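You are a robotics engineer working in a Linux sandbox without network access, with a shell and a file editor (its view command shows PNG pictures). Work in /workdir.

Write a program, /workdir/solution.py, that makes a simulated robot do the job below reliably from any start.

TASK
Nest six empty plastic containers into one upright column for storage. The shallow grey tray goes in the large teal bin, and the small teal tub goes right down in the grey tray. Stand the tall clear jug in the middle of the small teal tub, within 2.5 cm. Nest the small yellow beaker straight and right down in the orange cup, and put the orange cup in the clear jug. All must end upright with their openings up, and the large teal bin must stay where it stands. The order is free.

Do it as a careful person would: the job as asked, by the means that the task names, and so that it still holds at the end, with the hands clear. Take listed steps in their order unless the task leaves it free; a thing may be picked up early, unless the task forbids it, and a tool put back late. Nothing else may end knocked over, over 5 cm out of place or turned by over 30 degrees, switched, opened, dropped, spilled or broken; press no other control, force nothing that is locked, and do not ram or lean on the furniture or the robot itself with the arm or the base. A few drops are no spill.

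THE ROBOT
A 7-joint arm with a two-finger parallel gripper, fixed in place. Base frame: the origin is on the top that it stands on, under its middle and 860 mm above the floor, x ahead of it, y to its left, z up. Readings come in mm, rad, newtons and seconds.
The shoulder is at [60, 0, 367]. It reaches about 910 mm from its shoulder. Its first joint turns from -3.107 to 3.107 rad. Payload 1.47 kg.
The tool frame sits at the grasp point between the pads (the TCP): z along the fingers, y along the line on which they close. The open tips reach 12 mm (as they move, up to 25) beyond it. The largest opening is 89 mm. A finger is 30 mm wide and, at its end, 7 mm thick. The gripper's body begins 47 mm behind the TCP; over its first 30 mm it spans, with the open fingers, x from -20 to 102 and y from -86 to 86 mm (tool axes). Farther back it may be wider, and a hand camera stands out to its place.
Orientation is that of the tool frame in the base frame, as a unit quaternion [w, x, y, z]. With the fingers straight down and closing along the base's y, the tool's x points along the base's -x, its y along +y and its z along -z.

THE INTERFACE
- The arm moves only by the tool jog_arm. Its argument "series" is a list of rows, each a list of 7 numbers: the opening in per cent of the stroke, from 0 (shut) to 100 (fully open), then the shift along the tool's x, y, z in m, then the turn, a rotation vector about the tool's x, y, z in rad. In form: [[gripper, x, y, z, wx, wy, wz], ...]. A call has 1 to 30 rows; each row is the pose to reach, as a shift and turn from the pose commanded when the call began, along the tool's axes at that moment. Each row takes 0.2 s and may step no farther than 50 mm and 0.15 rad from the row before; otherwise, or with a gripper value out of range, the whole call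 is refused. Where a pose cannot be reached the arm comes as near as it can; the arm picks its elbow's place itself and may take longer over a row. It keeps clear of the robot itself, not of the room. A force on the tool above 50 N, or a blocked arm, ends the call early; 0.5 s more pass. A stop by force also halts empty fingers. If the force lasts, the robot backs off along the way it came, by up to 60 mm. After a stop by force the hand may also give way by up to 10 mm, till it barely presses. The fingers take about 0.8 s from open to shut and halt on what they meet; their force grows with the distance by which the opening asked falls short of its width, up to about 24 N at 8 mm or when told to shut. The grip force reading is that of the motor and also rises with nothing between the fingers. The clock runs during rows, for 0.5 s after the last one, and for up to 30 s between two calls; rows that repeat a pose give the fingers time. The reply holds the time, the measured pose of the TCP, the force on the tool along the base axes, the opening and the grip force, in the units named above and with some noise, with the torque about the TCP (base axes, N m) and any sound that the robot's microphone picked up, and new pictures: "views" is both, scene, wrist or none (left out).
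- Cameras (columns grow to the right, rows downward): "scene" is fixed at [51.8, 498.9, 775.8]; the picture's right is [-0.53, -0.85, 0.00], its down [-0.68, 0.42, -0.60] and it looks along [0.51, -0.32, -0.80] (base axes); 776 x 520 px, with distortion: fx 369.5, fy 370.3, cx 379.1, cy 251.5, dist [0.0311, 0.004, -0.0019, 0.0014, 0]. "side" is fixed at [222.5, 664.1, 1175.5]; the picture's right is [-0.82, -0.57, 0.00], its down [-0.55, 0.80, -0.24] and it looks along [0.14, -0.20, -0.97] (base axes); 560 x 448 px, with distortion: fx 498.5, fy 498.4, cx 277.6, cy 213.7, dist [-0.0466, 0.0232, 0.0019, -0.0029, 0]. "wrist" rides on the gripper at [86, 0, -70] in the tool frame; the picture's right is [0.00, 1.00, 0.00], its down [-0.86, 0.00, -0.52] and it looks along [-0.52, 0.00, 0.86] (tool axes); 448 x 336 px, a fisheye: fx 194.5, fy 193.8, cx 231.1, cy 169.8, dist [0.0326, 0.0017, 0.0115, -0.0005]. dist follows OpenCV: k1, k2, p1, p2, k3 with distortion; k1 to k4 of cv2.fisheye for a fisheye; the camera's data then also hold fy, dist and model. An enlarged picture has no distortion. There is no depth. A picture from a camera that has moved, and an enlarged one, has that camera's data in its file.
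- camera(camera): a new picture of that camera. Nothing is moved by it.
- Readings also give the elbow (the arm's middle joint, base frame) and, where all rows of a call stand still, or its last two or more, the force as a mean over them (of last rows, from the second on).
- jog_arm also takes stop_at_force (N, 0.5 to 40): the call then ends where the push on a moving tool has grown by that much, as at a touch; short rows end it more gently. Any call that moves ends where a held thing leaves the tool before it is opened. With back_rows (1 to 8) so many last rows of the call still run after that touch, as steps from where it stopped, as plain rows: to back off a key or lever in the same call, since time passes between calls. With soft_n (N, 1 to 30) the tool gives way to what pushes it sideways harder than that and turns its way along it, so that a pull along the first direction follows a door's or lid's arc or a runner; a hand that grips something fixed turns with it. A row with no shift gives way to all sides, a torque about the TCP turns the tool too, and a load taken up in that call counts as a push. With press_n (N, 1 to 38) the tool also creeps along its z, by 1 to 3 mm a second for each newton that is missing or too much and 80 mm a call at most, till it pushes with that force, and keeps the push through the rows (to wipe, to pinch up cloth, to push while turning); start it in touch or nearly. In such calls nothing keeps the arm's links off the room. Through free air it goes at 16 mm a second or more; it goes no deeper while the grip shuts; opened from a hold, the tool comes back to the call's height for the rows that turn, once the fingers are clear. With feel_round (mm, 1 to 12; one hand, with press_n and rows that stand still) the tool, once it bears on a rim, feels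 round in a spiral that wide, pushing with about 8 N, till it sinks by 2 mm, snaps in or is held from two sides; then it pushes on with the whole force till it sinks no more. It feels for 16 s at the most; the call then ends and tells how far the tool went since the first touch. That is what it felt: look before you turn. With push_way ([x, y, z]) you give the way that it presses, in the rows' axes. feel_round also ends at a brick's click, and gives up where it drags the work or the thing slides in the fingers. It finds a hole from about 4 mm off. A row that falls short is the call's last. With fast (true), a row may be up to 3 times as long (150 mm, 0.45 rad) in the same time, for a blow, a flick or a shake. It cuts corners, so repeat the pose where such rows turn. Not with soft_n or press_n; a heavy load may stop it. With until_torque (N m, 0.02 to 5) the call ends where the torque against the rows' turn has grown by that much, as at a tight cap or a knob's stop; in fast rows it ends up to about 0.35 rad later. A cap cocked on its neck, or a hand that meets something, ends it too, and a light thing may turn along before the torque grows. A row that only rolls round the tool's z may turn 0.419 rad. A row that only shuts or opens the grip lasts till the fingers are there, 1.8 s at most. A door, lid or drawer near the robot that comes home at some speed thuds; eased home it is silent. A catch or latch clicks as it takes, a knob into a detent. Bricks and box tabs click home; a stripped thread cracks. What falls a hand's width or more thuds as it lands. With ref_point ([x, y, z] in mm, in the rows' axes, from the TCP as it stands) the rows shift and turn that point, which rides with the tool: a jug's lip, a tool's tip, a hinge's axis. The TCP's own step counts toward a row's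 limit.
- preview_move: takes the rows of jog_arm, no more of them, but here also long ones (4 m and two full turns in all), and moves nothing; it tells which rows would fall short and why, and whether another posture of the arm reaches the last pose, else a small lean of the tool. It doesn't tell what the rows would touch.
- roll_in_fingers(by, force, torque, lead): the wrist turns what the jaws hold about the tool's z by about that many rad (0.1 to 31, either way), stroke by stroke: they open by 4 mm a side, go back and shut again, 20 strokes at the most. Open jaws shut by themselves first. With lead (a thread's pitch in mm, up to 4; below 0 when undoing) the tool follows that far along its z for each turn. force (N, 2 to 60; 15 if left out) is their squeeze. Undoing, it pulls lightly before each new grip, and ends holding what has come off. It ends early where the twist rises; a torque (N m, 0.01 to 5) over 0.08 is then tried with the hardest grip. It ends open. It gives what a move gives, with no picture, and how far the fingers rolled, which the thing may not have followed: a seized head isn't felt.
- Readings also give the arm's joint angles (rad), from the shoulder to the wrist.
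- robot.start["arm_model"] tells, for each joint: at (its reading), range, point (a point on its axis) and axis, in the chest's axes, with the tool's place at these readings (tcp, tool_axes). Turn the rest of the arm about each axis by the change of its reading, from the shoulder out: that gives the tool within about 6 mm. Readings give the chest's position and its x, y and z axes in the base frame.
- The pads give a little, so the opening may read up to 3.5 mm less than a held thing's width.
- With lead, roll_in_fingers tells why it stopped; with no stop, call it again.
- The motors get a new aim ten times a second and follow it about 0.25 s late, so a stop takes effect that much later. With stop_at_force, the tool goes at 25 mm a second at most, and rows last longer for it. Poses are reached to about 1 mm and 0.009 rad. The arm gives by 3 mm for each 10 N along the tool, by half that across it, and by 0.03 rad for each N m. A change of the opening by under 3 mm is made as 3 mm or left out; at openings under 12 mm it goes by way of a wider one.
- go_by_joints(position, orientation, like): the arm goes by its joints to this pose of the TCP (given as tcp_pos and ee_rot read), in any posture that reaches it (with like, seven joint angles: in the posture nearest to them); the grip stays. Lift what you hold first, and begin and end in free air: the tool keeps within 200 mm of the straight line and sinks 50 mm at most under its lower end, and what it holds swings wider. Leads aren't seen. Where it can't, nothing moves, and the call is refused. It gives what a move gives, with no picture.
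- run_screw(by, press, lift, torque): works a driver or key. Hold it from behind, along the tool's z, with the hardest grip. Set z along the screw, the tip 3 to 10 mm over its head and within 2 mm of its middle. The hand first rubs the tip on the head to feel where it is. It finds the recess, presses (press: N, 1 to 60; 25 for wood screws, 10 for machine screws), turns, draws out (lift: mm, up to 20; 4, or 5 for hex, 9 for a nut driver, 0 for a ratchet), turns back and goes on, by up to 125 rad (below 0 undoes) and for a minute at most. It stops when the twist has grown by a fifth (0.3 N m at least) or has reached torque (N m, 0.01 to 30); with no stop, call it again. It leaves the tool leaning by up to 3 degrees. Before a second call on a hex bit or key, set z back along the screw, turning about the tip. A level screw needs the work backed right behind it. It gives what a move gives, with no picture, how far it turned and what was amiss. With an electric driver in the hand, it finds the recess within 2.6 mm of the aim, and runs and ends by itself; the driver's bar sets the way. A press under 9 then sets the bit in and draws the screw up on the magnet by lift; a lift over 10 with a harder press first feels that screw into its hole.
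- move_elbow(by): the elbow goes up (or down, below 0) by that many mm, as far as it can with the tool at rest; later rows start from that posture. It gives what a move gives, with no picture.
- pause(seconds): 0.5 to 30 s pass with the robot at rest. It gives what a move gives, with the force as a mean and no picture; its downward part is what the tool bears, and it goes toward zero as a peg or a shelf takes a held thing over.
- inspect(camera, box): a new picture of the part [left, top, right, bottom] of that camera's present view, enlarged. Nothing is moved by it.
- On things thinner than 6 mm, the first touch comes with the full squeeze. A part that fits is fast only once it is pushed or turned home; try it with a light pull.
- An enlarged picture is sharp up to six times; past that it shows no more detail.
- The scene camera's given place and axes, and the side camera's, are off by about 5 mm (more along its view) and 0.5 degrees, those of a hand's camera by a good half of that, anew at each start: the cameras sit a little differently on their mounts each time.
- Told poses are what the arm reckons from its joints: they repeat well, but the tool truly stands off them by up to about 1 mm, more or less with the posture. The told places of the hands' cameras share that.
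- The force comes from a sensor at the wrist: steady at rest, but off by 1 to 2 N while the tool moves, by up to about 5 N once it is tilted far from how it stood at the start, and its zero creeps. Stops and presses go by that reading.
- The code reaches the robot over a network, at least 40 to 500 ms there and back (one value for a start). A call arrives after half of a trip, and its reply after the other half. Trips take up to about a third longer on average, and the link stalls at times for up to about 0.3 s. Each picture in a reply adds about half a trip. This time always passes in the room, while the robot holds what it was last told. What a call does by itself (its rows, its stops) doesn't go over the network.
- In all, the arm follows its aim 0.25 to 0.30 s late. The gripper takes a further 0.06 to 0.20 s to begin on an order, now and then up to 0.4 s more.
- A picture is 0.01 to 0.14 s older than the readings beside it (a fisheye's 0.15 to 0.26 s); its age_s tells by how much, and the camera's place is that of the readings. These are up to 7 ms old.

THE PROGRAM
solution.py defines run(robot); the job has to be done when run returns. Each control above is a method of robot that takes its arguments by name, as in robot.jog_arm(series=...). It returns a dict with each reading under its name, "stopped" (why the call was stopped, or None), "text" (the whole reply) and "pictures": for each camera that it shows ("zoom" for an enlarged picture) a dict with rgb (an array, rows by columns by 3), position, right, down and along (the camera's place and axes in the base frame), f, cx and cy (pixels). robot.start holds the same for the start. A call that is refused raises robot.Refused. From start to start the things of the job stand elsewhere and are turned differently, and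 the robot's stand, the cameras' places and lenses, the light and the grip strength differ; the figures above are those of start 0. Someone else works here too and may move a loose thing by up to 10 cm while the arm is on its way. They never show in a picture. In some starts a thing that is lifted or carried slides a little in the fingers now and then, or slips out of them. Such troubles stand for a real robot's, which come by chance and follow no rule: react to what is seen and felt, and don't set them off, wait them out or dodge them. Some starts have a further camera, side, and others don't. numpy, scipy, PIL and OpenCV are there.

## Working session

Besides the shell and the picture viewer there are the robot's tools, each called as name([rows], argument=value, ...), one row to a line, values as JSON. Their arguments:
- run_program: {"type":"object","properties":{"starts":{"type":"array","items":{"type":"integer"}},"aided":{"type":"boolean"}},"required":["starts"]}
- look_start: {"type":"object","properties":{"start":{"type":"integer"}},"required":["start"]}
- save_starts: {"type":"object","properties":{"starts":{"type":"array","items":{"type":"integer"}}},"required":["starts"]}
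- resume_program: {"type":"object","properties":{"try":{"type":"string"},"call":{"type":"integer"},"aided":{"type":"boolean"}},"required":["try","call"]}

Start 0 reads:
time: 0.0
tcp_pos: [307.0, 91.5, 455.1]
ee_rot: [0.0, 0.0, 1.0, 0.0]
wrist_force: [0.0, 0.0, 0.0]
torque: [0.0, 0.0, 0.0]
gripper_width: 88.8
grasp_force: 0.0
joint angles: [1.03, -0.82, -0.401, 2.272, -0.29, 1.644, -2.416]
elbow: [-16.0, -166.1, 602.1]
chest position: [-0.0, 0.1, 367.1]
chest axes: [[1.0, 0.0002, 0.0], [-0.0002, 1.0, 0.0], [0.0, 0.0, 1.0]]
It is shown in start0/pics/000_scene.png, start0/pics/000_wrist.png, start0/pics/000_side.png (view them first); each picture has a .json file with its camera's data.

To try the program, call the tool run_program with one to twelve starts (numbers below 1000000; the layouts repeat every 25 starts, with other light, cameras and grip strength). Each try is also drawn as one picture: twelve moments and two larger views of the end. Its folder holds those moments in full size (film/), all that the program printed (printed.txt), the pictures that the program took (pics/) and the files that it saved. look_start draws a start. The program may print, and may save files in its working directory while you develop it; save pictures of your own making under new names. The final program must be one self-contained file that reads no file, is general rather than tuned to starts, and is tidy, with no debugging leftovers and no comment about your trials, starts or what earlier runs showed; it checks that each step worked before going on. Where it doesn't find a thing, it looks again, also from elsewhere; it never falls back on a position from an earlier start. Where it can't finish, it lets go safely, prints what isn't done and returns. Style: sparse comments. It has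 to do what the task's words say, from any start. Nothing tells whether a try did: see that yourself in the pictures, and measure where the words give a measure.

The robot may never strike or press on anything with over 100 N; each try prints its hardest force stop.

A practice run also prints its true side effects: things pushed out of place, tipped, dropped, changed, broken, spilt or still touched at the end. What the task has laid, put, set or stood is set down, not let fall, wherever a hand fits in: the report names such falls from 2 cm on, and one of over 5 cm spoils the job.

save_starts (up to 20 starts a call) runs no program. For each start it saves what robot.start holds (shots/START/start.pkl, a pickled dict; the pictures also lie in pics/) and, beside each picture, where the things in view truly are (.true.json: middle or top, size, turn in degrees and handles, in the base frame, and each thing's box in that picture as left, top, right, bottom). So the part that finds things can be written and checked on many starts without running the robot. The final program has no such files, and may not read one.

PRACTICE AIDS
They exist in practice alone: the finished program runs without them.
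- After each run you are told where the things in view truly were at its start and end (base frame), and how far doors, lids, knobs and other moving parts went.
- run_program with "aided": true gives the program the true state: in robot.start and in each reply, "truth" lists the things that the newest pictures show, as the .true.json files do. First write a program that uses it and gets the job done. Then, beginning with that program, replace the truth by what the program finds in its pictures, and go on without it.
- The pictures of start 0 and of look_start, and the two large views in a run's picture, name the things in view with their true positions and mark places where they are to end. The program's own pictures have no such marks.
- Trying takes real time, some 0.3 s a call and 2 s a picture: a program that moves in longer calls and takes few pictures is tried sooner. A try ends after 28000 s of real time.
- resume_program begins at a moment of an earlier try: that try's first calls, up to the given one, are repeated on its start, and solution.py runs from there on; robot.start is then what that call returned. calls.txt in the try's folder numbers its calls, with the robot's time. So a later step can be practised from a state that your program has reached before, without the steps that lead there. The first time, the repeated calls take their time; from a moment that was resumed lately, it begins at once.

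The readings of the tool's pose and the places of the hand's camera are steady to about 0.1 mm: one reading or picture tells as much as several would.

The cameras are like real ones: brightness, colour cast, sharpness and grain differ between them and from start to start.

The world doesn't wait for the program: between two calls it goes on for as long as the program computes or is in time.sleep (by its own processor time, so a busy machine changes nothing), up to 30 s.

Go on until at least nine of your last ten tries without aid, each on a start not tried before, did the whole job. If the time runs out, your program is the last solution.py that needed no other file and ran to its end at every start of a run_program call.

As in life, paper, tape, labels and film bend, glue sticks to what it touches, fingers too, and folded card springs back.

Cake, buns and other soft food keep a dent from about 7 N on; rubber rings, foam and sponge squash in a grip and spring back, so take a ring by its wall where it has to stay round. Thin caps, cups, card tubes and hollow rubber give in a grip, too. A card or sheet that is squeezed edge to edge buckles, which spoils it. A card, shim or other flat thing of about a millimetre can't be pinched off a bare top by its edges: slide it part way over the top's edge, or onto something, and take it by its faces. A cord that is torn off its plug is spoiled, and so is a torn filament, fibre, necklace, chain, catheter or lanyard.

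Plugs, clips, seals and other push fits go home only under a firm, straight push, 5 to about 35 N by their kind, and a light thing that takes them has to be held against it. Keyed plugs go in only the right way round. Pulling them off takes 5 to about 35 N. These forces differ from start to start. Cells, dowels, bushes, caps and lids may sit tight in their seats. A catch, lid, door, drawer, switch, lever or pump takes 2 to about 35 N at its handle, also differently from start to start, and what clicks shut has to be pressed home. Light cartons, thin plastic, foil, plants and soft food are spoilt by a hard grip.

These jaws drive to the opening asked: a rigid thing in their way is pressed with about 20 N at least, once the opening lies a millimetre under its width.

```bash
cd /workdir; ls -laR . | head -50; cat start0/pics/*.json; nproc; free -g; python3 -c "import cv2, scipy, numpy, sys; print(cv2.__version__, scipy.__version__, numpy.__version__, sys.version)"
```

```text
.:
total 16
drwxr-xr-x  4 agent agent 4096 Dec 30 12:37 .
drwxr-xr-x 22 root  root  4096 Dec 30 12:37 ..
drwxr-xr-x  2 agent agent 4096 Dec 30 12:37 pics
drwxr-xr-x  3 agent agent 4096 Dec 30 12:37 start0

./pics:
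total 8
drwxr-xr-x 2 agent agent 4096 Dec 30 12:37 .
drwxr-xr-x 4 agent agent 4096 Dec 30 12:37 ..

./start0:
total 12
drwxr-xr-x 3 agent agent 4096 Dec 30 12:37 .
drwxr-xr-x 4 agent agent 4096 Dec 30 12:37 ..
drwxr-xr-x 2 agent agent 4096 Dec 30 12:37 pics

./start0/pics:
total 1200
drwxr-xr-x 2 agent agent   4096 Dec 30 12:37 .
drwxr-xr-x 3 agent agent   4096 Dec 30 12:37 ..
-rw-r--r-- 1 agent agent    271 Jan  1  1970 000_scene.json
-rw-r--r-- 1 agent agent 638612 Jan  1  1970 000_scene.png
-rw-r--r-- 1 agent agent    275 Jan  1  1970 000_side.json
-rw-r--r-- 1 agent agent 320772 Jan  1  1970 000_side.png
-rw-r--r-- 1 agent agent    266 Jan  1  1970 000_wrist.json
-rw-r--r-- 1 agent agent 242369 Jan  1  1970 000_wrist.png
{"position": [51.8, 498.9, 775.8], "right": [-0.5318, -0.8469, 0.0], "down": [-0.6758, 0.4243, -0.6027], "along": [0.5104, -0.3205, -0.798], "f": 369.5, "cx": 379.1, "cy": 251.5, "fy": 370.3, "dist": [0.0311, 0.004, -0.0019, 0.0014, 0], "model": "radial", "age_s": 0.028}{"position": [222.5, 664.1, 1175.5], "right": [-0.8218, -0.5697, 0.0], "down": [-0.5533, 0.7981, -0.2384], "along": [0.1358, -0.1959, -0.9712], "f": 498.5, "cx": 277.6, "cy": 213.7, "fy": 498.4, "dist": [-0.0466, 0.0232, 0.0019, -0.0029, 0], "model": "radial", "age_s": 0.02}{"position": [221.0, 91.6, 525.2], "right": [0.0001, 1.0, 0.0003], "down": [0.8561, -0.0003, 0.5169], "along": [0.5169, 0.0002, -0.8561], "f": 194.5, "cx": 231.1, "cy": 169.8, "fy": 193.8, "dist": [0.0326, 0.0017, 0.0115, -0.0005], "model": "fisheye", "age_s": 0.22}2
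               total        used        free      shared  buff/cache   available
Mem:               3           0           3           0           0           3
Swap:              0           0           0
4.12.0 1.16.1 2.3.5 3.13.15 (main, Aug  5 2026, 12:25:43) [GCC 15.3.0]
```

View /workdir/start0/pics/000_scene.png

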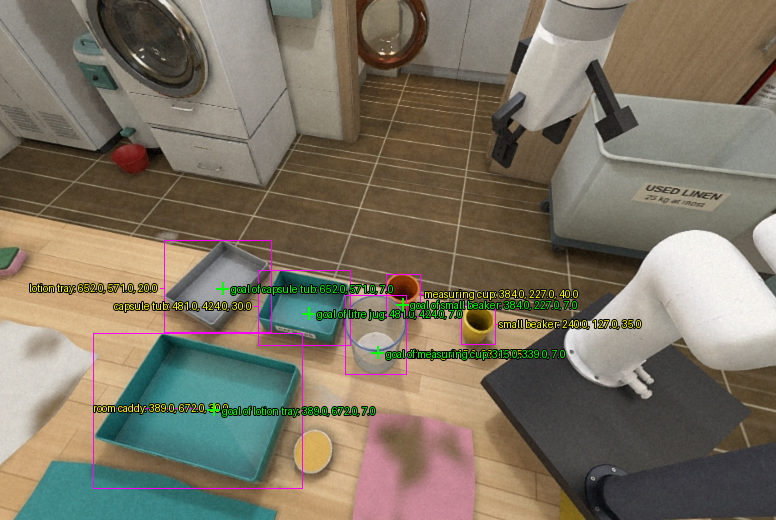

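View /workdir/start0/pics/000_wrist.png

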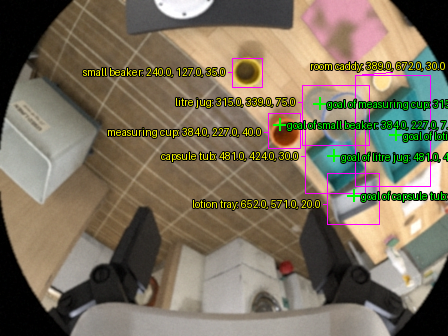

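View /workdir/start0/pics/000_side.png

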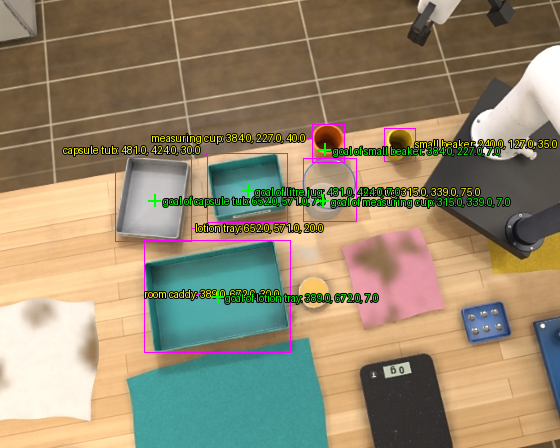

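save_starts(starts=[0,1,2,3,4,5,6,7,8,9,10,11,12,13,14,15,16,17,18,19])

```text
shots/0: start.pkl, pics/000_scene.true.json, pics/000_wrist.true.json, pics/000_side.true.json
shots/1: start.pkl, pics/000_scene.true.json, pics/000_wrist.true.json, pics/000_side.true.json
shots/2: start.pkl, pics/000_scene.true.json, pics/000_wrist.true.json, pics/000_side.true.json
shots/3: start.pkl, pics/000_scene.true.json, pics/000_wrist.true.json, pics/000_side.true.json
shots/4: start.pkl, pics/000_scene.true.json, pics/000_wrist.true.json, pics/000_side.true.json
shots/5: start.pkl, pics/000_scene.true.json, pics/000_wrist.true.json, pics/000_side.true.json
shots/6: start.pkl, pics/000_scene.true.json, pics/000_wrist.true.json, pics/000_side.true.json
shots/7: start.pkl, pics/000_scene.true.json, pics/000_wrist.true.json, pics/000_side.true.json
shots/8: start.pkl, pics/000_scene.true.json, pics/000_wrist.true.json, pics/000_side.true.json
shots/9: start.pkl, pics/000_scene.true.json, pics/000_wrist.true.json, pics/000_side.true.json
shots/10: start.pkl, pics/000_scene.true.json, pics/000_wrist.true.json, pics/000_side.true.json
shots/11: start.pkl, pics/000_scene.true.json, pics/000_wrist.true.json, pics/000_side.true.json
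shots/12: start.pkl, pics/000_scene.true.json, pics/000_wrist.true.json, pics/000_side.true.json
shots/13: start.pkl, pics/000_scene.true.json, pics/000_wrist.true.json, pics/000_side.true.json
shots/14: start.pkl, pics/000_scene.true.json, pics/000_wrist.true.json, pics/000_side.true.json
shots/15: start.pkl, pics/000_scene.true.json, pics/000_wrist.true.json, pics/000_side.true.json
shots/16: start.pkl, pics/000_scene.true.json, pics/000_wrist.true.json, pics/000_side.true.json
shots/17: start.pkl, pics/000_scene.true.json, pics/000_wrist.true.json, pics/000_side.true.json
shots/18: start.pkl, pics/000_scene.true.json, pics/000_wrist.true.json, pics/000_side.true.json
shots/19: start.pkl, pics/000_scene.true.json, pics/000_wrist.true.json, pics/000_side.true.json
```

```bash
cd /workdir; ls -R shots/0 shots/1; cat shots/0/pics/000_scene.true.json; echo; python3 -c "
import pickle
d=pickle.load(open('shots/0/start.pkl','rb'))
for k,v in d.items():
    if k=='pictures':
        for c,p in v.items(): print(c,{a:(b if a!='rgb' else b.shape) for a,b in p.items()})
    else: print(k,repr(v))
"
```

```text
shots/0:
pics
start.pkl

shots/0/pics:
000_scene.json
000_scene.png
000_scene.true.json
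000_side.json
000_side.png
000_side.true.json
000_wrist.json
000_wrist.png
000_wrist.true.json

shots/1:
pics
start.pkl

shots/1/pics:
000_scene.json
000_scene.png
000_scene.true.json
000_side.json
000_side.png
000_side.true.json
000_wrist.json
000_wrist.png
000_wrist.true.json
{"time_s": 0.0, "things": [{"name": "lotion tray", "centre": [652.0, 571.0, 20.0], "size": [190.0, 150.0, 40.0], "yaw": 119.0, "tilt": 0, "foot_top_z": [0.0, 40.0], "box": [164, 240, 271, 332]}, {"name": "room caddy", "centre": [389.0, 672.0, 30.0], "size": [300.0, 200.0, 60.0], "yaw": -135.0, "tilt": 0, "foot_top_z": [0.0, 60.0], "box": [93, 333, 302, 488]}, {"name": "capsule tub", "centre": [481.0, 424.0, 30.0], "size": [170.0, 130.0, 60.0], "yaw": -135.0, "tilt": 0, "foot_top_z": [0.0, 60.0], "box": [258, 270, 350, 345]}, {"name": "litre jug", "centre": [315.0, 339.0, 75.0], "size": [110.0, 105.0, 150.0], "yaw": -121.0, "tilt": 0, "foot_top_z": [0.0, 150.0], "box": [345, 295, 406, 374]}, {"name": "small beaker", "centre": [240.0, 127.0, 35.0], "size": [60.0, 57.0, 70.0], "yaw": -84.0, "tilt": 0, "foot_top_z": [0.0, 70.0], "box": [461, 305, 495, 344]}, {"name": "measuring cup", "centre": [384.0, 227.0, 40.0], "size": [70.0, 67.0, 80.0], "yaw": -20.0, "tilt": 0, "foot_top_z": [0.0, 80.0], "box": [386, 274, 420, 316]}]}
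stopped None
text 'time: 0.0\ntcp_pos: [307.0, 91.5, 455.1]\nee_rot: [0.0, 0.0, 1.0, 0.0]\nwrist_force: [0.0, 0.0, 0.0]\ntorque: [0.0, 0.0, 0.0]\ngripper_width: 88.8\ngrasp_force: 0.0\njoint angles: [1.03, -0.82, -0.401, 2.272, -0.29, 1.644, -2.416]\nelbow: [-16.0, -166.1, 602.1]\nchest position: [-0.0, 0.1, 367.1]\nchest axes: [[1.0, 0.0002, 0.0], [-0.0002, 1.0, 0.0], [0.0, 0.0, 1.0]]'
time 0.0
tcp_pos [307.0, 91.5, 455.1]
ee_rot [0.0, 0.0, 1.0, 0.0]
wrist_force [0.0, 0.0, 0.0]
torque [0.0, 0.0, 0.0]
gripper_width 88.8
grasp_force 0.0
joint angles [1.03, -0.82, -0.401, 2.272, -0.29, 1.644, -2.416]
elbow [-16.0, -166.1, 602.1]
chest position [-0.0, 0.1, 367.1]
chest axes [[1.0, 0.0002, 0.0], [-0.0002, 1.0, 0.0], [0.0, 0.0, 1.0]]
scene {'position': array([ 51.8, 498.9, 775.8]), 'right': array([-0.5318, -0.8469,  0.    ]), 'down': array([-0.6758,  0.4243, -0.6027]), 'along': array([ 0.5104, -0.3205, -0.798 ]), 'f': 369.5, 'cx': 379.1, 'cy': 251.5, 'fy': 370.3, 'dist': array([ 0.0311,  0.004 , -0.0019,  0.0014,  0.    ]), 'model': 'radial', 'age_s': 0.028, 'rgb': (520, 776, 3)}
wrist {'position': array([221. ,  91.6, 525.2]), 'right': array([1.e-04, 1.e+00, 3.e-04]), 'down': array([ 8.561e-01, -3.000e-04,  5.169e-01]), 'along': array([ 5.169e-01,  2.000e-04, -8.561e-01]), 'f': 194.5, 'cx': 231.1, 'cy': 169.8, 'fy': 193.8, 'dist': array([ 0.0326,  0.0017,  0.0115, -0.0005]), 'model': 'fisheye', 'age_s': 0.22, 'rgb': (336, 448, 3)}
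side {'position': array([ 222.5,  664.1, 1175.5]), 'right': array([-0.8218, -0.5697,  0.    ]), 'down': array([-0.5533,  0.7981, -0.2384]), 'along': array([ 0.1358, -0.1959, -0.9712]), 'f': 498.5, 'cx': 277.6, 'cy': 213.7, 'fy': 498.4, 'dist': array([-0.0466,  0.0232,  0.0019, -0.0029,  0.    ]), 'model': 'radial', 'age_s': 0.02, 'rgb': (448, 560, 3)}
arm_model {'at': [1.03009, -0.81996, -0.40055, 2.27172, -0.28972, 1.64427, -2.41519], 'range': [[-3.05433, 3.05433], [-2.02458, 2.05949], [-3.05433, 3.05433], [-0.05236, 3.15905], [-3.05433, 3.05433], [-1.65806, 3.10669], [-3.05433, 3.05433]], 'point': [[60.0, 0.0, 0.0], [60.0, 0.0, 0.0], [-50.3, -183.7, 199.9], [-15.7, -165.9, 235.3], [250.1, 40.8, 334.9], [250.1, 40.8, 334.9], [307.0, 91.3, 237.9]], 'axis': [[0.0, 0.0, 1.0], [-0.8574, 0.5147, 0.0], [-0.3763, -0.6268, 0.6823], [-0.6526, 0.7021, 0.2851], [0.7453, 0.6625, 0.0745], [-0.6644, 0.7474, 0.0002], [0.0006, 0.0008, -1.0]], 'slides': [False, False, False, False, False, False, False], 'tcp': [307.1, 91.5, 88.1], 'tool_axes': [[-1.0, -0.0002, -0.0006], [-0.0002, 1.0, 0.0008], [0.0006, 0.0008, -1.0]]}
```

save_starts(starts=[20,21,22,23,24,25,26,27,28,29,30,31,32,33,34,35,36,37,38,39])

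```text
shots/20: start.pkl, pics/000_scene.true.json, pics/000_wrist.true.json, pics/000_side.true.json
shots/21: start.pkl, pics/000_scene.true.json, pics/000_wrist.true.json, pics/000_side.true.json
shots/22: start.pkl, pics/000_scene.true.json, pics/000_wrist.true.json, pics/000_side.true.json
shots/23: start.pkl, pics/000_scene.true.json, pics/000_wrist.true.json, pics/000_side.true.json
shots/24: start.pkl, pics/000_scene.true.json, pics/000_wrist.true.json, pics/000_side.true.json
shots/25: start.pkl, pics/000_scene.true.json, pics/000_wrist.true.json, pics/000_side.true.json
shots/26: start.pkl, pics/000_scene.true.json, pics/000_wrist.true.json, pics/000_side.true.json
shots/27: start.pkl, pics/000_scene.true.json, pics/000_wrist.true.json, pics/000_side.true.json
shots/28: start.pkl, pics/000_scene.true.json, pics/000_wrist.true.json, pics/000_side.true.json
shots/29: start.pkl, pics/000_scene.true.json, pics/000_wrist.true.json, pics/000_side.true.json
shots/30: start.pkl, pics/000_scene.true.json, pics/000_wrist.true.json, pics/000_side.true.json
shots/31: start.pkl, pics/000_scene.true.json, pics/000_wrist.true.json, pics/000_side.true.json
shots/32: start.pkl, pics/000_scene.true.json, pics/000_wrist.true.json, pics/000_side.true.json
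shots/33: start.pkl, pics/000_scene.true.json, pics/000_wrist.true.json, pics/000_side.true.json
shots/34: start.pkl, pics/000_scene.true.json, pics/000_wrist.true.json, pics/000_side.true.json
shots/35: start.pkl, pics/000_scene.true.json, pics/000_wrist.true.json, pics/000_side.true.json
shots/36: start.pkl, pics/000_scene.true.json, pics/000_wrist.true.json, pics/000_side.true.json
shots/37: start.pkl, pics/000_scene.true.json, pics/000_wrist.true.json, pics/000_side.true.json
shots/38: start.pkl, pics/000_scene.true.json, pics/000_wrist.true.json, pics/000_side.true.json
shots/39: start.pkl, pics/000_scene.true.json, pics/000_wrist.true.json, pics/000_side.true.json
```

```bash
cd /workdir; cat > tab.py <<'E'
import pickle,json,glob,os,numpy as np
for s in sorted(int(x) for x in os.listdir('shots')):
    d=pickle.load(open(f'shots/{s}/start.pkl','rb'))
    T={}
    for f in glob.glob(f'shots/{s}/pics/*.true.json'):
        for t in json.load(open(f))['things']: T[t['name']]=t
    print(s,list(d['pictures']),d['tcp_pos'],d['ee_rot'],d['pictures']['scene']['position'],d['pictures']['scene']['rgb'].shape, d['chest position'])
    for n in sorted(T):
        t=T[n]; print('    ',n,t['centre'],t['size'],t['yaw'],t['foot_top_z'],'r=%.0f'%np.hypot(t['centre'][0]-60,t['centre'][1]))
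E
python3 tab.py | head -190
```

```text
0 ['scene', 'wrist', 'side'] [307.0, 91.5, 455.1] [0.0, 0.0, 1.0, 0.0] [ 51.8 498.9 775.8] (520, 776, 3) [-0.0, 0.1, 367.1]
     capsule tub [481.0, 424.0, 30.0] [170.0, 130.0, 60.0] -135.0 [0.0, 60.0] r=598
     litre jug [315.0, 339.0, 75.0] [110.0, 105.0, 150.0] -121.0 [0.0, 150.0] r=424
     lotion tray [652.0, 571.0, 20.0] [190.0, 150.0, 40.0] 119.0 [0.0, 40.0] r=822
     measuring cup [384.0, 227.0, 40.0] [70.0, 67.0, 80.0] -20.0 [0.0, 80.0] r=396
     room caddy [389.0, 672.0, 30.0] [300.0, 200.0, 60.0] -135.0 [0.0, 60.0] r=748
     small beaker [240.0, 127.0, 35.0] [60.0, 57.0, 70.0] -84.0 [0.0, 70.0] r=220
1 ['scene', 'wrist', 'side'] [423.7, -187.4, 372.8] [0.002, 0.002, 1.0, 0.002] [ 222.3 -498.6  616.4] (520, 776, 3) [-0.1, -0.1, 367.1]
     capsule tub [638.0, -20.0, 30.0] [170.0, 130.0, 60.0] 78.0 [0.0, 60.0] r=578
     litre jug [420.0, 60.0, 75.0] [110.0, 105.0, 150.0] 180.0 [0.0, 150.0] r=365
     lotion tray [879.0, -53.0, 20.0] [190.0, 150.0, 40.0] -164.0 [0.0, 40.0] r=821
     measuring cup [440.0, -104.0, 40.0] [70.0, 67.0, 80.0] 114.0 [0.0, 80.0] r=394
     room caddy [700.0, 200.0, 30.0] [300.0, 200.0, 60.0] 180.0 [0.0, 60.0] r=671
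     small beaker [267.0, -46.0, 35.0] [60.0, 57.0, 70.0] 15.0 [0.0, 70.0] r=212
2 ['scene', 'wrist', 'side'] [370.9, 277.1, 392.4] [0.0, 0.0, 1.0, 0.0] [ 51.3 499.  775.4] (520, 776, 3) [0.1, -0.1, 366.8]
     capsule tub [486.0, 400.0, 30.0] [170.0, 130.0, 60.0] -144.0 [0.0, 60.0] r=584
     litre jug [257.0, 392.0, 75.0] [110.0, 105.0, 150.0] 46.0 [0.0, 150.0] r=439
     lotion tray [647.0, 554.0, 20.0] [190.0, 150.0, 40.0] -140.0 [0.0, 40.0] r=807
     measuring cup [370.0, 266.0, 40.0] [70.0, 67.0, 80.0] 52.0 [0.0, 80.0] r=408
     room caddy [353.0, 636.0, 30.0] [300.0, 200.0, 60.0] -135.0 [0.0, 60.0] r=700
     small beaker [224.0, 277.0, 35.0] [60.0, 57.0, 70.0] 57.0 [0.0, 70.0] r=322
3 ['scene', 'wrist', 'side'] [375.3, 111.7, 394.0] [0.0, 0.002, 1.0, 0.0] [ 401.5 -498.2  776. ] (520, 776, 3) [-0.1, 0.1, 366.9]
     capsule tub [638.0, -14.0, 30.0] [170.0, 130.0, 60.0] -1.0 [0.0, 60.0] r=578Traceback (most recent call last):
  File "/workdir/tab.py", line 9, in <module>
    t=T[n]; print('    ',n,t['centre'],t['size'],t['yaw'],t['foot_top_z'],'r=%.0f'%np.hypot(t['centre'][0]-60,t['centre'][1]))
                                       ~^^^^^^^^
KeyError: 'size'
```

```bash
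cd /workdir; cat shots/3/pics/*.true.json; echo; cat > tab.py <<'E'
import pickle,json,glob,os,numpy as np
for s in sorted(int(x) for x in os.listdir('shots')):
    d=pickle.load(open(f'shots/{s}/start.pkl','rb'))
    T={}
    for f in glob.glob(f'shots/{s}/pics/*.true.json'):
        for t in json.load(open(f))['things']:
            if 'size' in t: T[t['name']]=t
    print(s,list(d['pictures']),d['tcp_pos'],d['pictures']['scene']['position'],d['pictures']['scene']['rgb'].shape)
    print('    ',' | '.join('%s %d,%d y%d r%d'%(n.split()[1],T[n]['centre'][0],T[n]['centre'][1],T[n]['yaw'],np.hypot(T[n]['centre'][0]-60,T[n]['centre'][1])) for n in sorted(T)), set(tuple(t['size']) for t in T.values())-{(170,130,60),(110,105,150),(190,150,40),(70,67,80),(300,200,60),(60,57,70)}, set(t['foot_top_z'][0] for t in T.values()))
E
python3 tab.py
```

```text
{"time_s": 0.0, "things": [{"name": "lotion tray", "centre": [901.0, -83.0, 20.0], "size": [190.0, 150.0, 40.0], "yaw": 11.0, "tilt": 0, "foot_top_z": [0.0, 40.0], "box": [381, 232, 451, 295]}, {"name": "room caddy", "centre": [797.0, 201.0, 30.0], "size": [300.0, 200.0, 60.0], "yaw": -176.0, "tilt": 0, "foot_top_z": [0.0, 60.0], "box": [289, 191, 389, 269]}, {"name": "capsule tub", "centre": [638.0, -14.0, 30.0], "size": [170.0, 130.0, 60.0], "yaw": -1.0, "tilt": 0, "foot_top_z": [0.0, 60.0], "box": [301, 256, 372, 323]}, {"name": "litre jug", "centre": [429.0, 25.0, 75.0], "size": [110.0, 105.0, 150.0], "yaw": -16.0, "tilt": 0, "foot_top_z": [0.0, 150.0], "box": [228, 276, 286, 340]}, {"name": "small beaker", "centre": [268.0, -11.0, 35.0], "size": [60.0, 57.0, 70.0], "yaw": 131.0, "tilt": 0, "foot_top_z": [0.0, 70.0], "box": [188, 347, 227, 382]}, {"name": "measuring cup", "centre": [372.0, -117.0, 40.0], "size": [70.0, 67.0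, 80.0], "yaw": 121.0, "tilt": 0, "foot_top_z": [0.0, 80.0], "box": [247, 349, 286, 390]}, {"name": "face cloth", "centre": [288.0, 227.0, 3.0], "corners": [[198.0, 124.0, 3.0], [395.0, 139.0, 3.0], [381.0, 337.0, 3.0], [184.0, 322.0, 3.0]], "top_z": 4.0, "own_corners": [[381.0, 337.0, 3.0], [184.0, 322.0, 3.0], [198.0, 124.0, 3.0], [395.0, 139.0, 3.0]], "lies_open": 1.0, "box": [145, 265, 241, 349]}, {"name": "open wax tin", "centre": [480.0, 230.0, 7.0], "size": [72.0, 72.0, 14.0], "yaw": 180.0, "tilt": 0, "foot_top_z": [0.0, 14.0], "box": [243, 260, 267, 280]}]}{"time_s": 0.0, "things": [{"name": "lotion tray", "centre": [901.0, -83.0, 20.0], "size": [190.0, 150.0, 40.0], "yaw": 11.0, "tilt": 0, "foot_top_z": [0.0, 40.0], "box": [212, 313, 304, 414]}, {"name": "room caddy", "centre": [797.0, 201.0, 30.0], "size": [300.0, 200.0, 60.0], "yaw": -176.0, "tilt": 0, "foot_top_z": [0.0, 60.0], "box": [284, 206, 411, 350]}, {"name": "capsule tub", "centre": [638.0, -14.0, 30.0], "size": [170.0, 130.0, 60.0], "yaw": -1.0, "tilt": 0, "foot_top_z": [0.0, 60.0], "box": [207, 211, 278, 292]}, {"name": "litre jug", "centre": [429.0, 25.0, 75.0], "size": [110.0, 105.0, 150.0], "yaw": -16.0, "tilt": 0, "foot_top_z": [0.0, 150.0], "box": [197, 138, 246, 195]}, {"name": "small beaker", "centre": [268.0, -11.0, 35.0], "size": [60.0, 57.0, 70.0], "yaw": 131.0, "tilt": 0, "foot_top_z": [0.0, 70.0], "box": [178, 111, 204, 141]}, {"name": "measuring cup", "centre": [372.0, -117.0, 40.0], "size": [70.0, 67.0, 80.0], "yaw": 121.0, "tilt": 0, "foot_top_z": [0.0, 80.0], "box": [150, 157, 183, 190]}, {"name": "face cloth", "centre": [288.0, 227.0, 3.0], "corners": [[198.0, 124.0, 3.0], [395.0, 139.0, 3.0], [381.0, 337.0, 3.0], [184.0, 322.0, 3.0]], "top_z": 4.0, "own_corners": [[381.0, 337.0, 3.0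], [184.0, 322.0, 3.0], [198.0, 124.0, 3.0], [395.0, 139.0, 3.0]], "lies_open": 1.0, "box": [230, 64, 325, 151]}, {"name": "open wax tin", "centre": [480.0, 230.0, 7.0], "size": [72.0, 72.0, 14.0], "yaw": 180.0, "tilt": 0, "foot_top_z": [0.0, 14.0], "box": [291, 152, 318, 178]}]}{"time_s": 0.0, "things": [{"name": "lotion tray", "centre": [901.0, -83.0, 20.0], "size": [190.0, 150.0, 40.0], "yaw": 11.0, "tilt": 0, "foot_top_z": [0.0, 40.0], "box": [157, 222, 206, 266]}, {"name": "room caddy", "centre": [797.0, 201.0, 30.0], "size": [300.0, 200.0, 60.0], "yaw": -176.0, "tilt": 0, "foot_top_z": [0.0, 60.0], "box": [224, 190, 295, 263]}, {"name": "capsule tub", "centre": [638.0, -14.0, 30.0], "size": [170.0, 130.0, 60.0], "yaw": -1.0, "tilt": 0, "foot_top_z": [0.0, 60.0], "box": [158, 164, 212, 223]}, {"name": "litre jug", "centre": [429.0, 25.0, 75.0], "size": [110.0, 105.0, 150.0], "yaw": -16.0, "tilt": 0, "foot_top_z": [0.0, 150.0], "box": [152, 101, 216, 172]}, {"name": "small beaker", "centre": [268.0, -11.0, 35.0], "size": [60.0, 57.0, 70.0], "yaw": 131.0, "tilt": 0, "foot_top_z": [0.0, 70.0], "box": [149, 36, 190, 73]}, {"name": "measuring cup", "centre": [372.0, -117.0, 40.0], "size": [70.0, 67.0, 80.0], "yaw": 121.0, "tilt": 0, "foot_top_z": [0.0, 80.0], "box": [109, 89, 152, 127]}, {"name": "face cloth", "centre": [288.0, 227.0, 3.0], "corners": [[198.0, 124.0, 3.0], [395.0, 139.0, 3.0], [381.0, 337.0, 3.0], [184.0, 322.0, 3.0]], "top_z": 4.0, "own_corners": [[381.0, 337.0, 3.0], [184.0, 322.0, 3.0], [198.0, 124.0, 3.0], [395.0, 139.0, 3.0]], "lies_open": 1.0, "box": [235, 16, 338, 113]}, {"name": "open wax tin", "centre": [480.0, 230.0, 7.0], "size": [72.0, 72.0, 14.0], "yaw": 180.0, "tilt": 0, "foot_top_z": [0.0, 14.0], "box": [262, 127, 292, 154]}]}
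0 ['scene', 'wrist', 'side'] [307.0, 91.5, 455.1] [ 51.8 498.9 775.8] (520, 776, 3)
     tub 481,424 y-135 r597 | jug 315,339 y-121 r424 | tray 652,571 y119 r822 | cup 384,227 y-20 r395 | caddy 389,672 y-135 r748 | beaker 240,127 y-84 r220 set() {0.0}
1 ['scene', 'wrist', 'side'] [423.7, -187.4, 372.8] [ 222.3 -498.6  616.4] (520, 776, 3)
     tub 638,-20 y78 r578 | jug 420,60 y180 r364 | tray 879,-53 y-164 r820 | cup 440,-104 y114 r393 | caddy 700,200 y180 r670 | beaker 267,-46 y15 r212 set() {0.0}
2 ['scene', 'wrist', 'side'] [370.9, 277.1, 392.4] [ 51.3 499.  775.4] (520, 776, 3)
     tub 486,400 y-144 r584 | jug 257,392 y46 r438 | tray 647,554 y-140 r807 | cup 370,266 y52 r408 | caddy 353,636 y-135 r700 | beaker 224,277 y57 r321 set() {0.0}
3 ['scene', 'wrist', 'side'] [375.3, 111.7, 394.0] [ 401.5 -498.2  776. ] (520, 776, 3)
     tub 638,-14 y-1 r578 | jug 429,25 y-16 r369 | tray 901,-83 y11 r845 | cup 372,-117 y121 r333 | wax 480,230 y180 r478 | caddy 797,201 y-176 r763 | beaker 268,-11 y131 r208 {(72.0, 72.0, 14.0)} {0.0}
4 ['scene', 'wrist', 'side'] [249.9, 375.4, 398.2] [400.1 499.5 775.1] (520, 776, 3)
     tub 515,412 y119 r613 | jug 320,344 y103 r431 | tray 676,566 y-121 r836 | cup 428,267 y-131 r454 | wax 212,537 y-135 r558 | caddy 416,658 y44 r748 | beaker 288,166 y72 r282 {(72.0, 72.0, 14.0)} {0.0}
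5 ['scene', 'wrist', 'side'] [455.8, 1.6, 382.0] [221.7 648.4 616. ] (520, 776, 3)
     tub 506,418 y107 r611 | jug 238,316 y-135 r362 | tray 636,594 y-135 r827 | cup 389,262 y-135 r420 | caddy 465,697 y46 r806 | beaker 286,190 y-24 r295 set() {0.0}
6 ['scene', 'wrist', 'side'] [360.7, 239.5, 432.7] [ 399.9 -497.2  803.8] (520, 776, 3)
     tub 591,-75 y-73 r536 | jug 374,28 y98 r315 | tray 907,-74 y81 r850 | cup 289,-100 y-178 r249 | wax 480,230 y180 r478 | caddy 764,193 y7 r729 | beaker 187,-28 y-16 r130 {(72.0, 72.0, 14.0)} {0.0}
7 ['scene', 'wrist', 'side'] [257.0, -350.4, 399.9] [  51.1 -648.1  775.9] (520, 776, 3)
     tub 421,-484 y25 r603 | jug 271,-214 y173 r300 | tray 587,-655 y-43 r840 | cup 156,-303 y111 r317 | caddy 636,-354 y135 r676 | beaker 113,-180 y175 r187 set() {0.0}
8 ['scene', 'wrist', 'side'] [137.4, 431.1, 435.9] [221.9 648.7 775.9] (520, 776, 3)
     tub 481,424 y-135 r597 | jug 329,353 y-129 r443 | tray 649,571 y47 r820 | cup 431,269 y150 r458 | wax 212,537 y-135 r558 | caddy 431,651 y-128 r749 | beaker 235,184 y162 r253 {(72.0, 72.0, 14.0)} {0.0}
9 ['scene', 'wrist', 'side'] [378.4, 245.9, 387.1] [  51.6 -498.2  776.1] (520, 776, 3)
     tub 650,-68 y-38 r593 | jug 470,60 y180 r414 | tray 915,-47 y-54 r856 | cup 476,-114 y-80 r431 | wax 530,230 y180 r523 | caddy 750,200 y180 r718 | beaker 274,-26 y5 r215 | stud 179,354 y3 r373 {(72.0, 72.0, 14.0), (17.0, 17.0, 6.0)} {0.0, 4.0}
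10 ['scene', 'wrist', 'side'] [372.4, 47.1, 424.2] [ 401.3 -498.1  776. ] (520, 776, 3)
     tub 571,-55 y-58 r513 | jug 358,43 y-127 r301 | tray 898,-63 y122 r840 | cup 395,-126 y179 r357 | caddy 811,191 y-172 r774 | beaker 219,-74 y92 r175 set() {0.0}
11 ['scene', 'wrist', 'side'] [282.5, -223.5, 373.7] [  51.4 -498.   616. ] (520, 776, 3)
     tub 373,-441 y-54 r540 | jug 402,-252 y-57 r424 | tray 542,-618 y1 r783 | cup 173,-320 y4 r339 | wax 502,-177 y135 r476 | caddy 636,-354 y135 r676 | beaker 202,-134 y43 r195 {(72.0, 72.0, 14.0)} {0.0}
12 ['scene', 'wrist', 'side'] [404.7, 348.3, 391.0] [ 222.1 -647.9  776.7] (520, 776, 3)
     tub 600,-75 y142 r545 | jug 465,97 y2 r416 | tray 916,-76 y-171 r859 | cup 401,-122 y169 r362 | wax 480,230 y180 r478 | caddy 700,200 y180 r670 | beaker 273,78 y61 r226 | scale 330,520 y0 r585 {(72.0, 72.0, 14.0), (170.0, 220.0, 18.0)} {0.0}
13 ['scene', 'wrist', 'side'] [359.2, -291.9, 395.7] [ 50.  497.3 776.4] (520, 776, 3)
     tub 587,-4 y92 r527 | jug 429,45 y87 r371 | tray 914,-57 y-132 r855 | cup 383,-111 y173 r341 | caddy 700,200 y180 r670 | beaker 287,14 y73 r227 set() {0.0}
14 ['scene', 'wrist', 'side'] [378.3, 259.1, 410.6] [ 222.3 -498.1  616.6] (520, 776, 3)
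     tub 572,-86 y-87 r519 | jug 420,60 y180 r364 | tray 905,-61 y-48 r847 | cup 412,-122 y-177 r372 | wax 480,230 y180 r478 | caddy 700,200 y180 r670 | beaker 271,39 y-172 r214 {(72.0, 72.0, 14.0)} {0.0}
15 ['scene', 'wrist', 'side'] [392.1, -1.0, 384.0] [220.8 498.5 775.5] (520, 776, 3)
     tub 523,407 y-135 r616 | jug 290,375 y-135 r439 | tray 680,556 y-134 r832 | cup 403,310 y-102 r462 | caddy 389,672 y-135 r748 | beaker 231,276 y-124 r324 set() {0.0}
16 ['scene', 'wrist', 'side'] [46.2, -520.9, 384.5] [ 399.2 -499.6  775.2] (520, 776, 3)
     tub 371,-484 y-37 r575 | jug 339,-255 y135 r377 | tray 559,-648 y-133 r817 | cup 236,-387 y171 r425 | caddy 641,-388 y-37 r698 | beaker 93,-198 y-129 r200 set() {0.0}
17 ['scene', 'wrist', 'side'] [138.0, 398.3, 415.8] [399.3 648.6 775.4] (520, 776, 3)
     tub 478,460 y-44 r621 | jug 290,375 y-135 r439 | tray 641,624 y55 r852 | cup 367,264 y-52 r404 | wax 212,537 y-135 r558 | caddy 389,672 y-135 r748 | beaker 248,169 y151 r252 {(72.0, 72.0, 14.0)} {0.0}
18 ['scene', 'wrist', 'side'] [390.0, 98.3, 445.7] [222.1 499.3 775.9] (520, 776, 3)
     tub 629,-65 y-2 r572 | jug 420,60 y180 r364 | tray 901,-50 y-149 r842 | cup 402,-53 y-60 r346 | caddy 700,200 y180 r670 | beaker 276,-19 y-7 r216 set() {0.0}
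19 ['scene', 'wrist', 'side'] [441.3, 220.9, 377.7] [ 222.1 -648.   616.6] (520, 776, 3)
     tub 637,-48 y104 r578 | jug 388,41 y-14 r330 | tray 864,-58 y112 r806 | cup 482,-90 y138 r431 | wax 480,230 y180 r478 | caddy 700,200 y180 r670 | beaker 269,-34 y171 r211 {(72.0, 72.0, 14.0)} {0.0}
20 ['scene', 'wrist', 'side'] [461.0, 165.4, 441.4] [ 220.7 -496.8  617.1] (520, 776, 3)
     tub 642,-24 y-154 r582 | jug 470,60 y180 r414 | tray 896,-64 y121 r838 | cup 449,-51 y-75 r392 | wax 530,230 y180 r523 | caddy 750,200 y180 r718 | beaker 251,1 y-73 r191 {(72.0, 72.0, 14.0)} {0.0}
21 ['scene', 'wrist', 'side'] [236.2, 392.9, 431.3] [ 52.  650.  775.7] (520, 776, 3)
     tub 442,425 y56 r571 | jug 287,318 y159 r390 | tray 624,543 y-46 r782 | cup 395,233 y159 r408 | wax 177,502 y-135 r515 | caddy 404,691 y-141 r771 | beaker 243,163 y165 r245 {(72.0, 72.0, 14.0)} {0.0}
22 ['scene', 'wrist', 'side'] [79.5, -507.3, 466.8] [ 220.1 -499.6  775. ] (520, 776, 3)
     tub 412,-484 y-124 r598 | jug 352,-280 y-34 r404 | tray 567,-622 y-57 r802 | cup 213,-343 y8 r375 | caddy 636,-354 y135 r676 | beaker 148,-170 y-82 r191 set() {0.0}
23 ['scene', 'wrist', 'side'] [380.8, -145.2, 439.1] [ 220.5 -497.7  776. ] (520, 776, 3)
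     tub 580,-84 y98 r526 | jug 420,60 y180 r364 | tray 806,-6 y-176 r746 | cup 442,-100 y-116 r394 | caddy 700,200 y180 r670 | beaker 240,-50 y-40 r186 set() {0.0}
24 ['scene', 'wrist', 'side'] [391.4, -19.9, 373.3] [222.1 498.3 803.8] (520, 776, 3)
     tub 637,-75 y83 r581 | jug 470,60 y-180 r414 | tray 923,-37 y53 r863 | cup 491,-102 y-5 r442 | caddy 750,200 y-180 r718 | beaker 305,-7 y152 r245 set() {0.0}
25 ['scene', 'wrist', 'side'] [180.5, 391.5, 416.0] [399.4 647.9 615.8] (520, 776, 3)
     tub 481,424 y-135 r597 | jug 315,339 y-121 r424 | tray 652,571 y119 r822 | cup 384,227 y-20 r395 | wax 212,537 y-135 r558 | caddy 389,672 y-135 r748 | beaker 240,127 y-84 r220 {(72.0, 72.0, 14.0)} {0.0}
26 ['scene', 'wrist', 'side'] [477.0, 240.4, 430.9] [ 222.2 -498.1  616.5] (520, 776, 3)
     tub 638,-20 y78 r578 | jug 420,60 y-180 r364 | tray 879,-53 y-164 r820 | cup 440,-104 y114 r393 | wax 480,230 y-180 r478 | caddy 700,200 y-180 r670 | beaker 267,-46 y15 r212 {(72.0, 72.0, 14.0)} {0.0}
27 ['scene', 'wrist', 'side'] [94.4, 366.7, 457.7] [219.7 648.2 775.6] (520, 776, 3)
     tub 486,400 y-144 r584 | jug 257,392 y46 r438 | tray 647,554 y-140 r807 | cup 370,266 y52 r408 | caddy 353,636 y-135 r700 | beaker 224,277 y57 r321 set() {0.0}
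28 ['scene', 'wrist', 'side'] [351.8, 321.0, 455.9] [ 400.9 -647.1  776.7] (520, 776, 3)
     tub 638,-14 y-1 r578 | jug 429,25 y-16 r369 | tray 901,-83 y11 r845 | cup 372,-117 y121 r333 | caddy 797,201 y-176 r763 | beaker 268,-11 y131 r208 set() {0.0}
29 ['scene', 'wrist', 'side'] [398.6, -22.4, 454.8] [ 52.4 649.2 776.1] (520, 776, 3)
     tub 515,412 y119 r613 | jug 320,344 y103 r431 | tray 676,566 y-121 r836 | cup 428,267 y-131 r454 | caddy 416,658 y44 r748 | beaker 288,166 y72 r282 set() {0.0}
30 ['scene', 'wrist', 'side'] [32.1, 510.9, 463.5] [398.6 649.1 775.5] (520, 776, 3)
     tub 506,418 y107 r611 | jug 238,316 y-135 r362 | tray 636,594 y-135 r827 | cup 389,262 y-135 r420 | caddy 465,697 y46 r806 | beaker 286,190 y-24 r295 set() {0.0}
31 ['scene', 'wrist', 'side'] [355.7, 35.5, 467.4] [ 399.1 -496.9  644.5] (520, 776, 3)
     tub 591,-75 y-73 r536 | jug 374,28 y98 r315 | tray 907,-74 y81 r850 | cup 289,-100 y-178 r249 | caddy 764,193 y7 r729 | beaker 187,-28 y-16 r130 set() {0.0}
32 ['scene', 'wrist', 'side'] [200.1, -356.9, 395.3] [ 399.4 -648.1  615.7] (520, 776, 3)
     tub 421,-484 y25 r603 | jug 271,-214 y173 r300 | tray 587,-655 y-43 r840 | cup 156,-303 y111 r317 | caddy 636,-354 y135 r676 | beaker 113,-180 y175 r187 set() {0.0}
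33 ['scene', 'wrist', 'side'] [219.8, 342.3, 468.9] [399.5 648.3 775.5] (520, 776, 3)
     tub 481,424 y-135 r597 | jug 329,353 y-129 r443 | tray 649,571 y47 r820 | cup 431,269 y150 r458 | caddy 431,651 y-128 r749 | beaker 235,184 y162 r253 set() {0.0}
34 ['scene', 'wrist', 'side'] [312.3, 199.1, 462.5] [ 402.2 -498.   776.7] (520, 776, 3)
     tub 650,-68 y-38 r593 | jug 470,60 y180 r414 | tray 915,-47 y-54 r856 | cup 476,-114 y-80 r431 | caddy 750,200 y180 r718 | beaker 274,-26 y5 r215 set() {0.0}
35 ['scene', 'wrist', 'side'] [463.8, 228.5, 391.5] [ 402.1 -647.9  616.7] (520, 776, 3)
     tub 571,-55 y-58 r513 | jug 358,43 y-127 r301 | tray 898,-63 y122 r840 | cup 395,-126 y179 r357 | wax 480,230 y180 r478 | caddy 811,191 y-172 r774 | beaker 219,-74 y92 r175 {(72.0, 72.0, 14.0)} {0.0}
36 ['scene', 'wrist', 'side'] [129.3, -415.3, 455.0] [ 399.7 -499.7  775.1] (520, 776, 3)
     tub 373,-441 y-54 r540 | jug 402,-252 y-57 r424 | tray 542,-618 y1 r783 | cup 173,-320 y3 r339 | caddy 636,-354 y135 r676 | beaker 202,-134 y43 r195 set() {0.0}
37 ['scene', 'wrist', 'side'] [366.8, 281.5, 410.9] [ 219.5 -647.1  616.6] (520, 776, 3)
     tub 600,-75 y142 r545 | jug 465,97 y2 r416 | tray 916,-76 y-171 r859 | cup 401,-122 y169 r362 | wax 480,230 y180 r478 | caddy 700,200 y180 r670 | beaker 273,78 y61 r226 {(72.0, 72.0, 14.0)} {0.0}
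38 ['scene', 'wrist', 'side'] [346.4, -323.3, 460.1] [ 51.1 497.6 776.3] (520, 776, 3)
     tub 587,-4 y92 r527 | jug 429,45 y87 r371 | tray 914,-57 y-132 r855 | cup 383,-111 y173 r341 | caddy 700,200 y-180 r670 | beaker 287,14 y73 r227 set() {0.0}
39 ['scene', 'wrist', 'side'] [487.6, -68.2, 362.9] [  52.4 -644.   775.9] (520, 776, 3)
     tub 572,-86 y-87 r519 | jug 420,60 y180 r364 | tray 905,-61 y-48 r847 | cup 412,-122 y-177 r372 | caddy 700,200 y180 r670 | beaker 271,39 y-172 r214 set() {0.0}
```

```bash
cd /workdir; mkdir -p v; cat > mont.py <<'E'
import sys,cv2,numpy as np
def mont(ims,cols,size=None):
    if size: ims=[cv2.resize(i,size,interpolation=cv2.INTER_AREA if size[0]<i.shape[1] else cv2.INTER_CUBIC) for i in ims]
    h=max(i.shape[0] for i in ims); w=max(i.shape[1] for i in ims)
    rows=(len(ims)+cols-1)//cols
    M=np.zeros((rows*h,cols*w,3),np.uint8)
    for k,i in enumerate(ims):
        M[k//cols*h:k//cols*h+i.shape[0],k%cols*w:k%cols*w+i.shape[1]]=i
    return M
if __name__=='__main__':
    out=sys.argv[1]; cols=int(sys.argv[2]); sc=float(sys.argv[3])
    ims=[]
    for f in sys.argv[4:]:
        i=cv2.imread(f); i=cv2.resize(i,None,fx=sc,fy=sc,interpolation=cv2.INTER_AREA if sc<1 else cv2.INTER_CUBIC)
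        cv2.putText(i,f[-28:],(3,12),0,0.4,(255,0,255),1); ims.append(i)
    cv2.imwrite(out,mont(ims,cols))
E
python3 mont.py v/a.png 3 0.8 shots/{1,3,5,6,7,9,11,12,13}/pics/000_scene.png; python3 mont.py v/b.png 4 1 shots/{1,3,5,6,7,9,11,12,13,16,19,22}/pics/000_wrist.png
```

```text
(no output)
```

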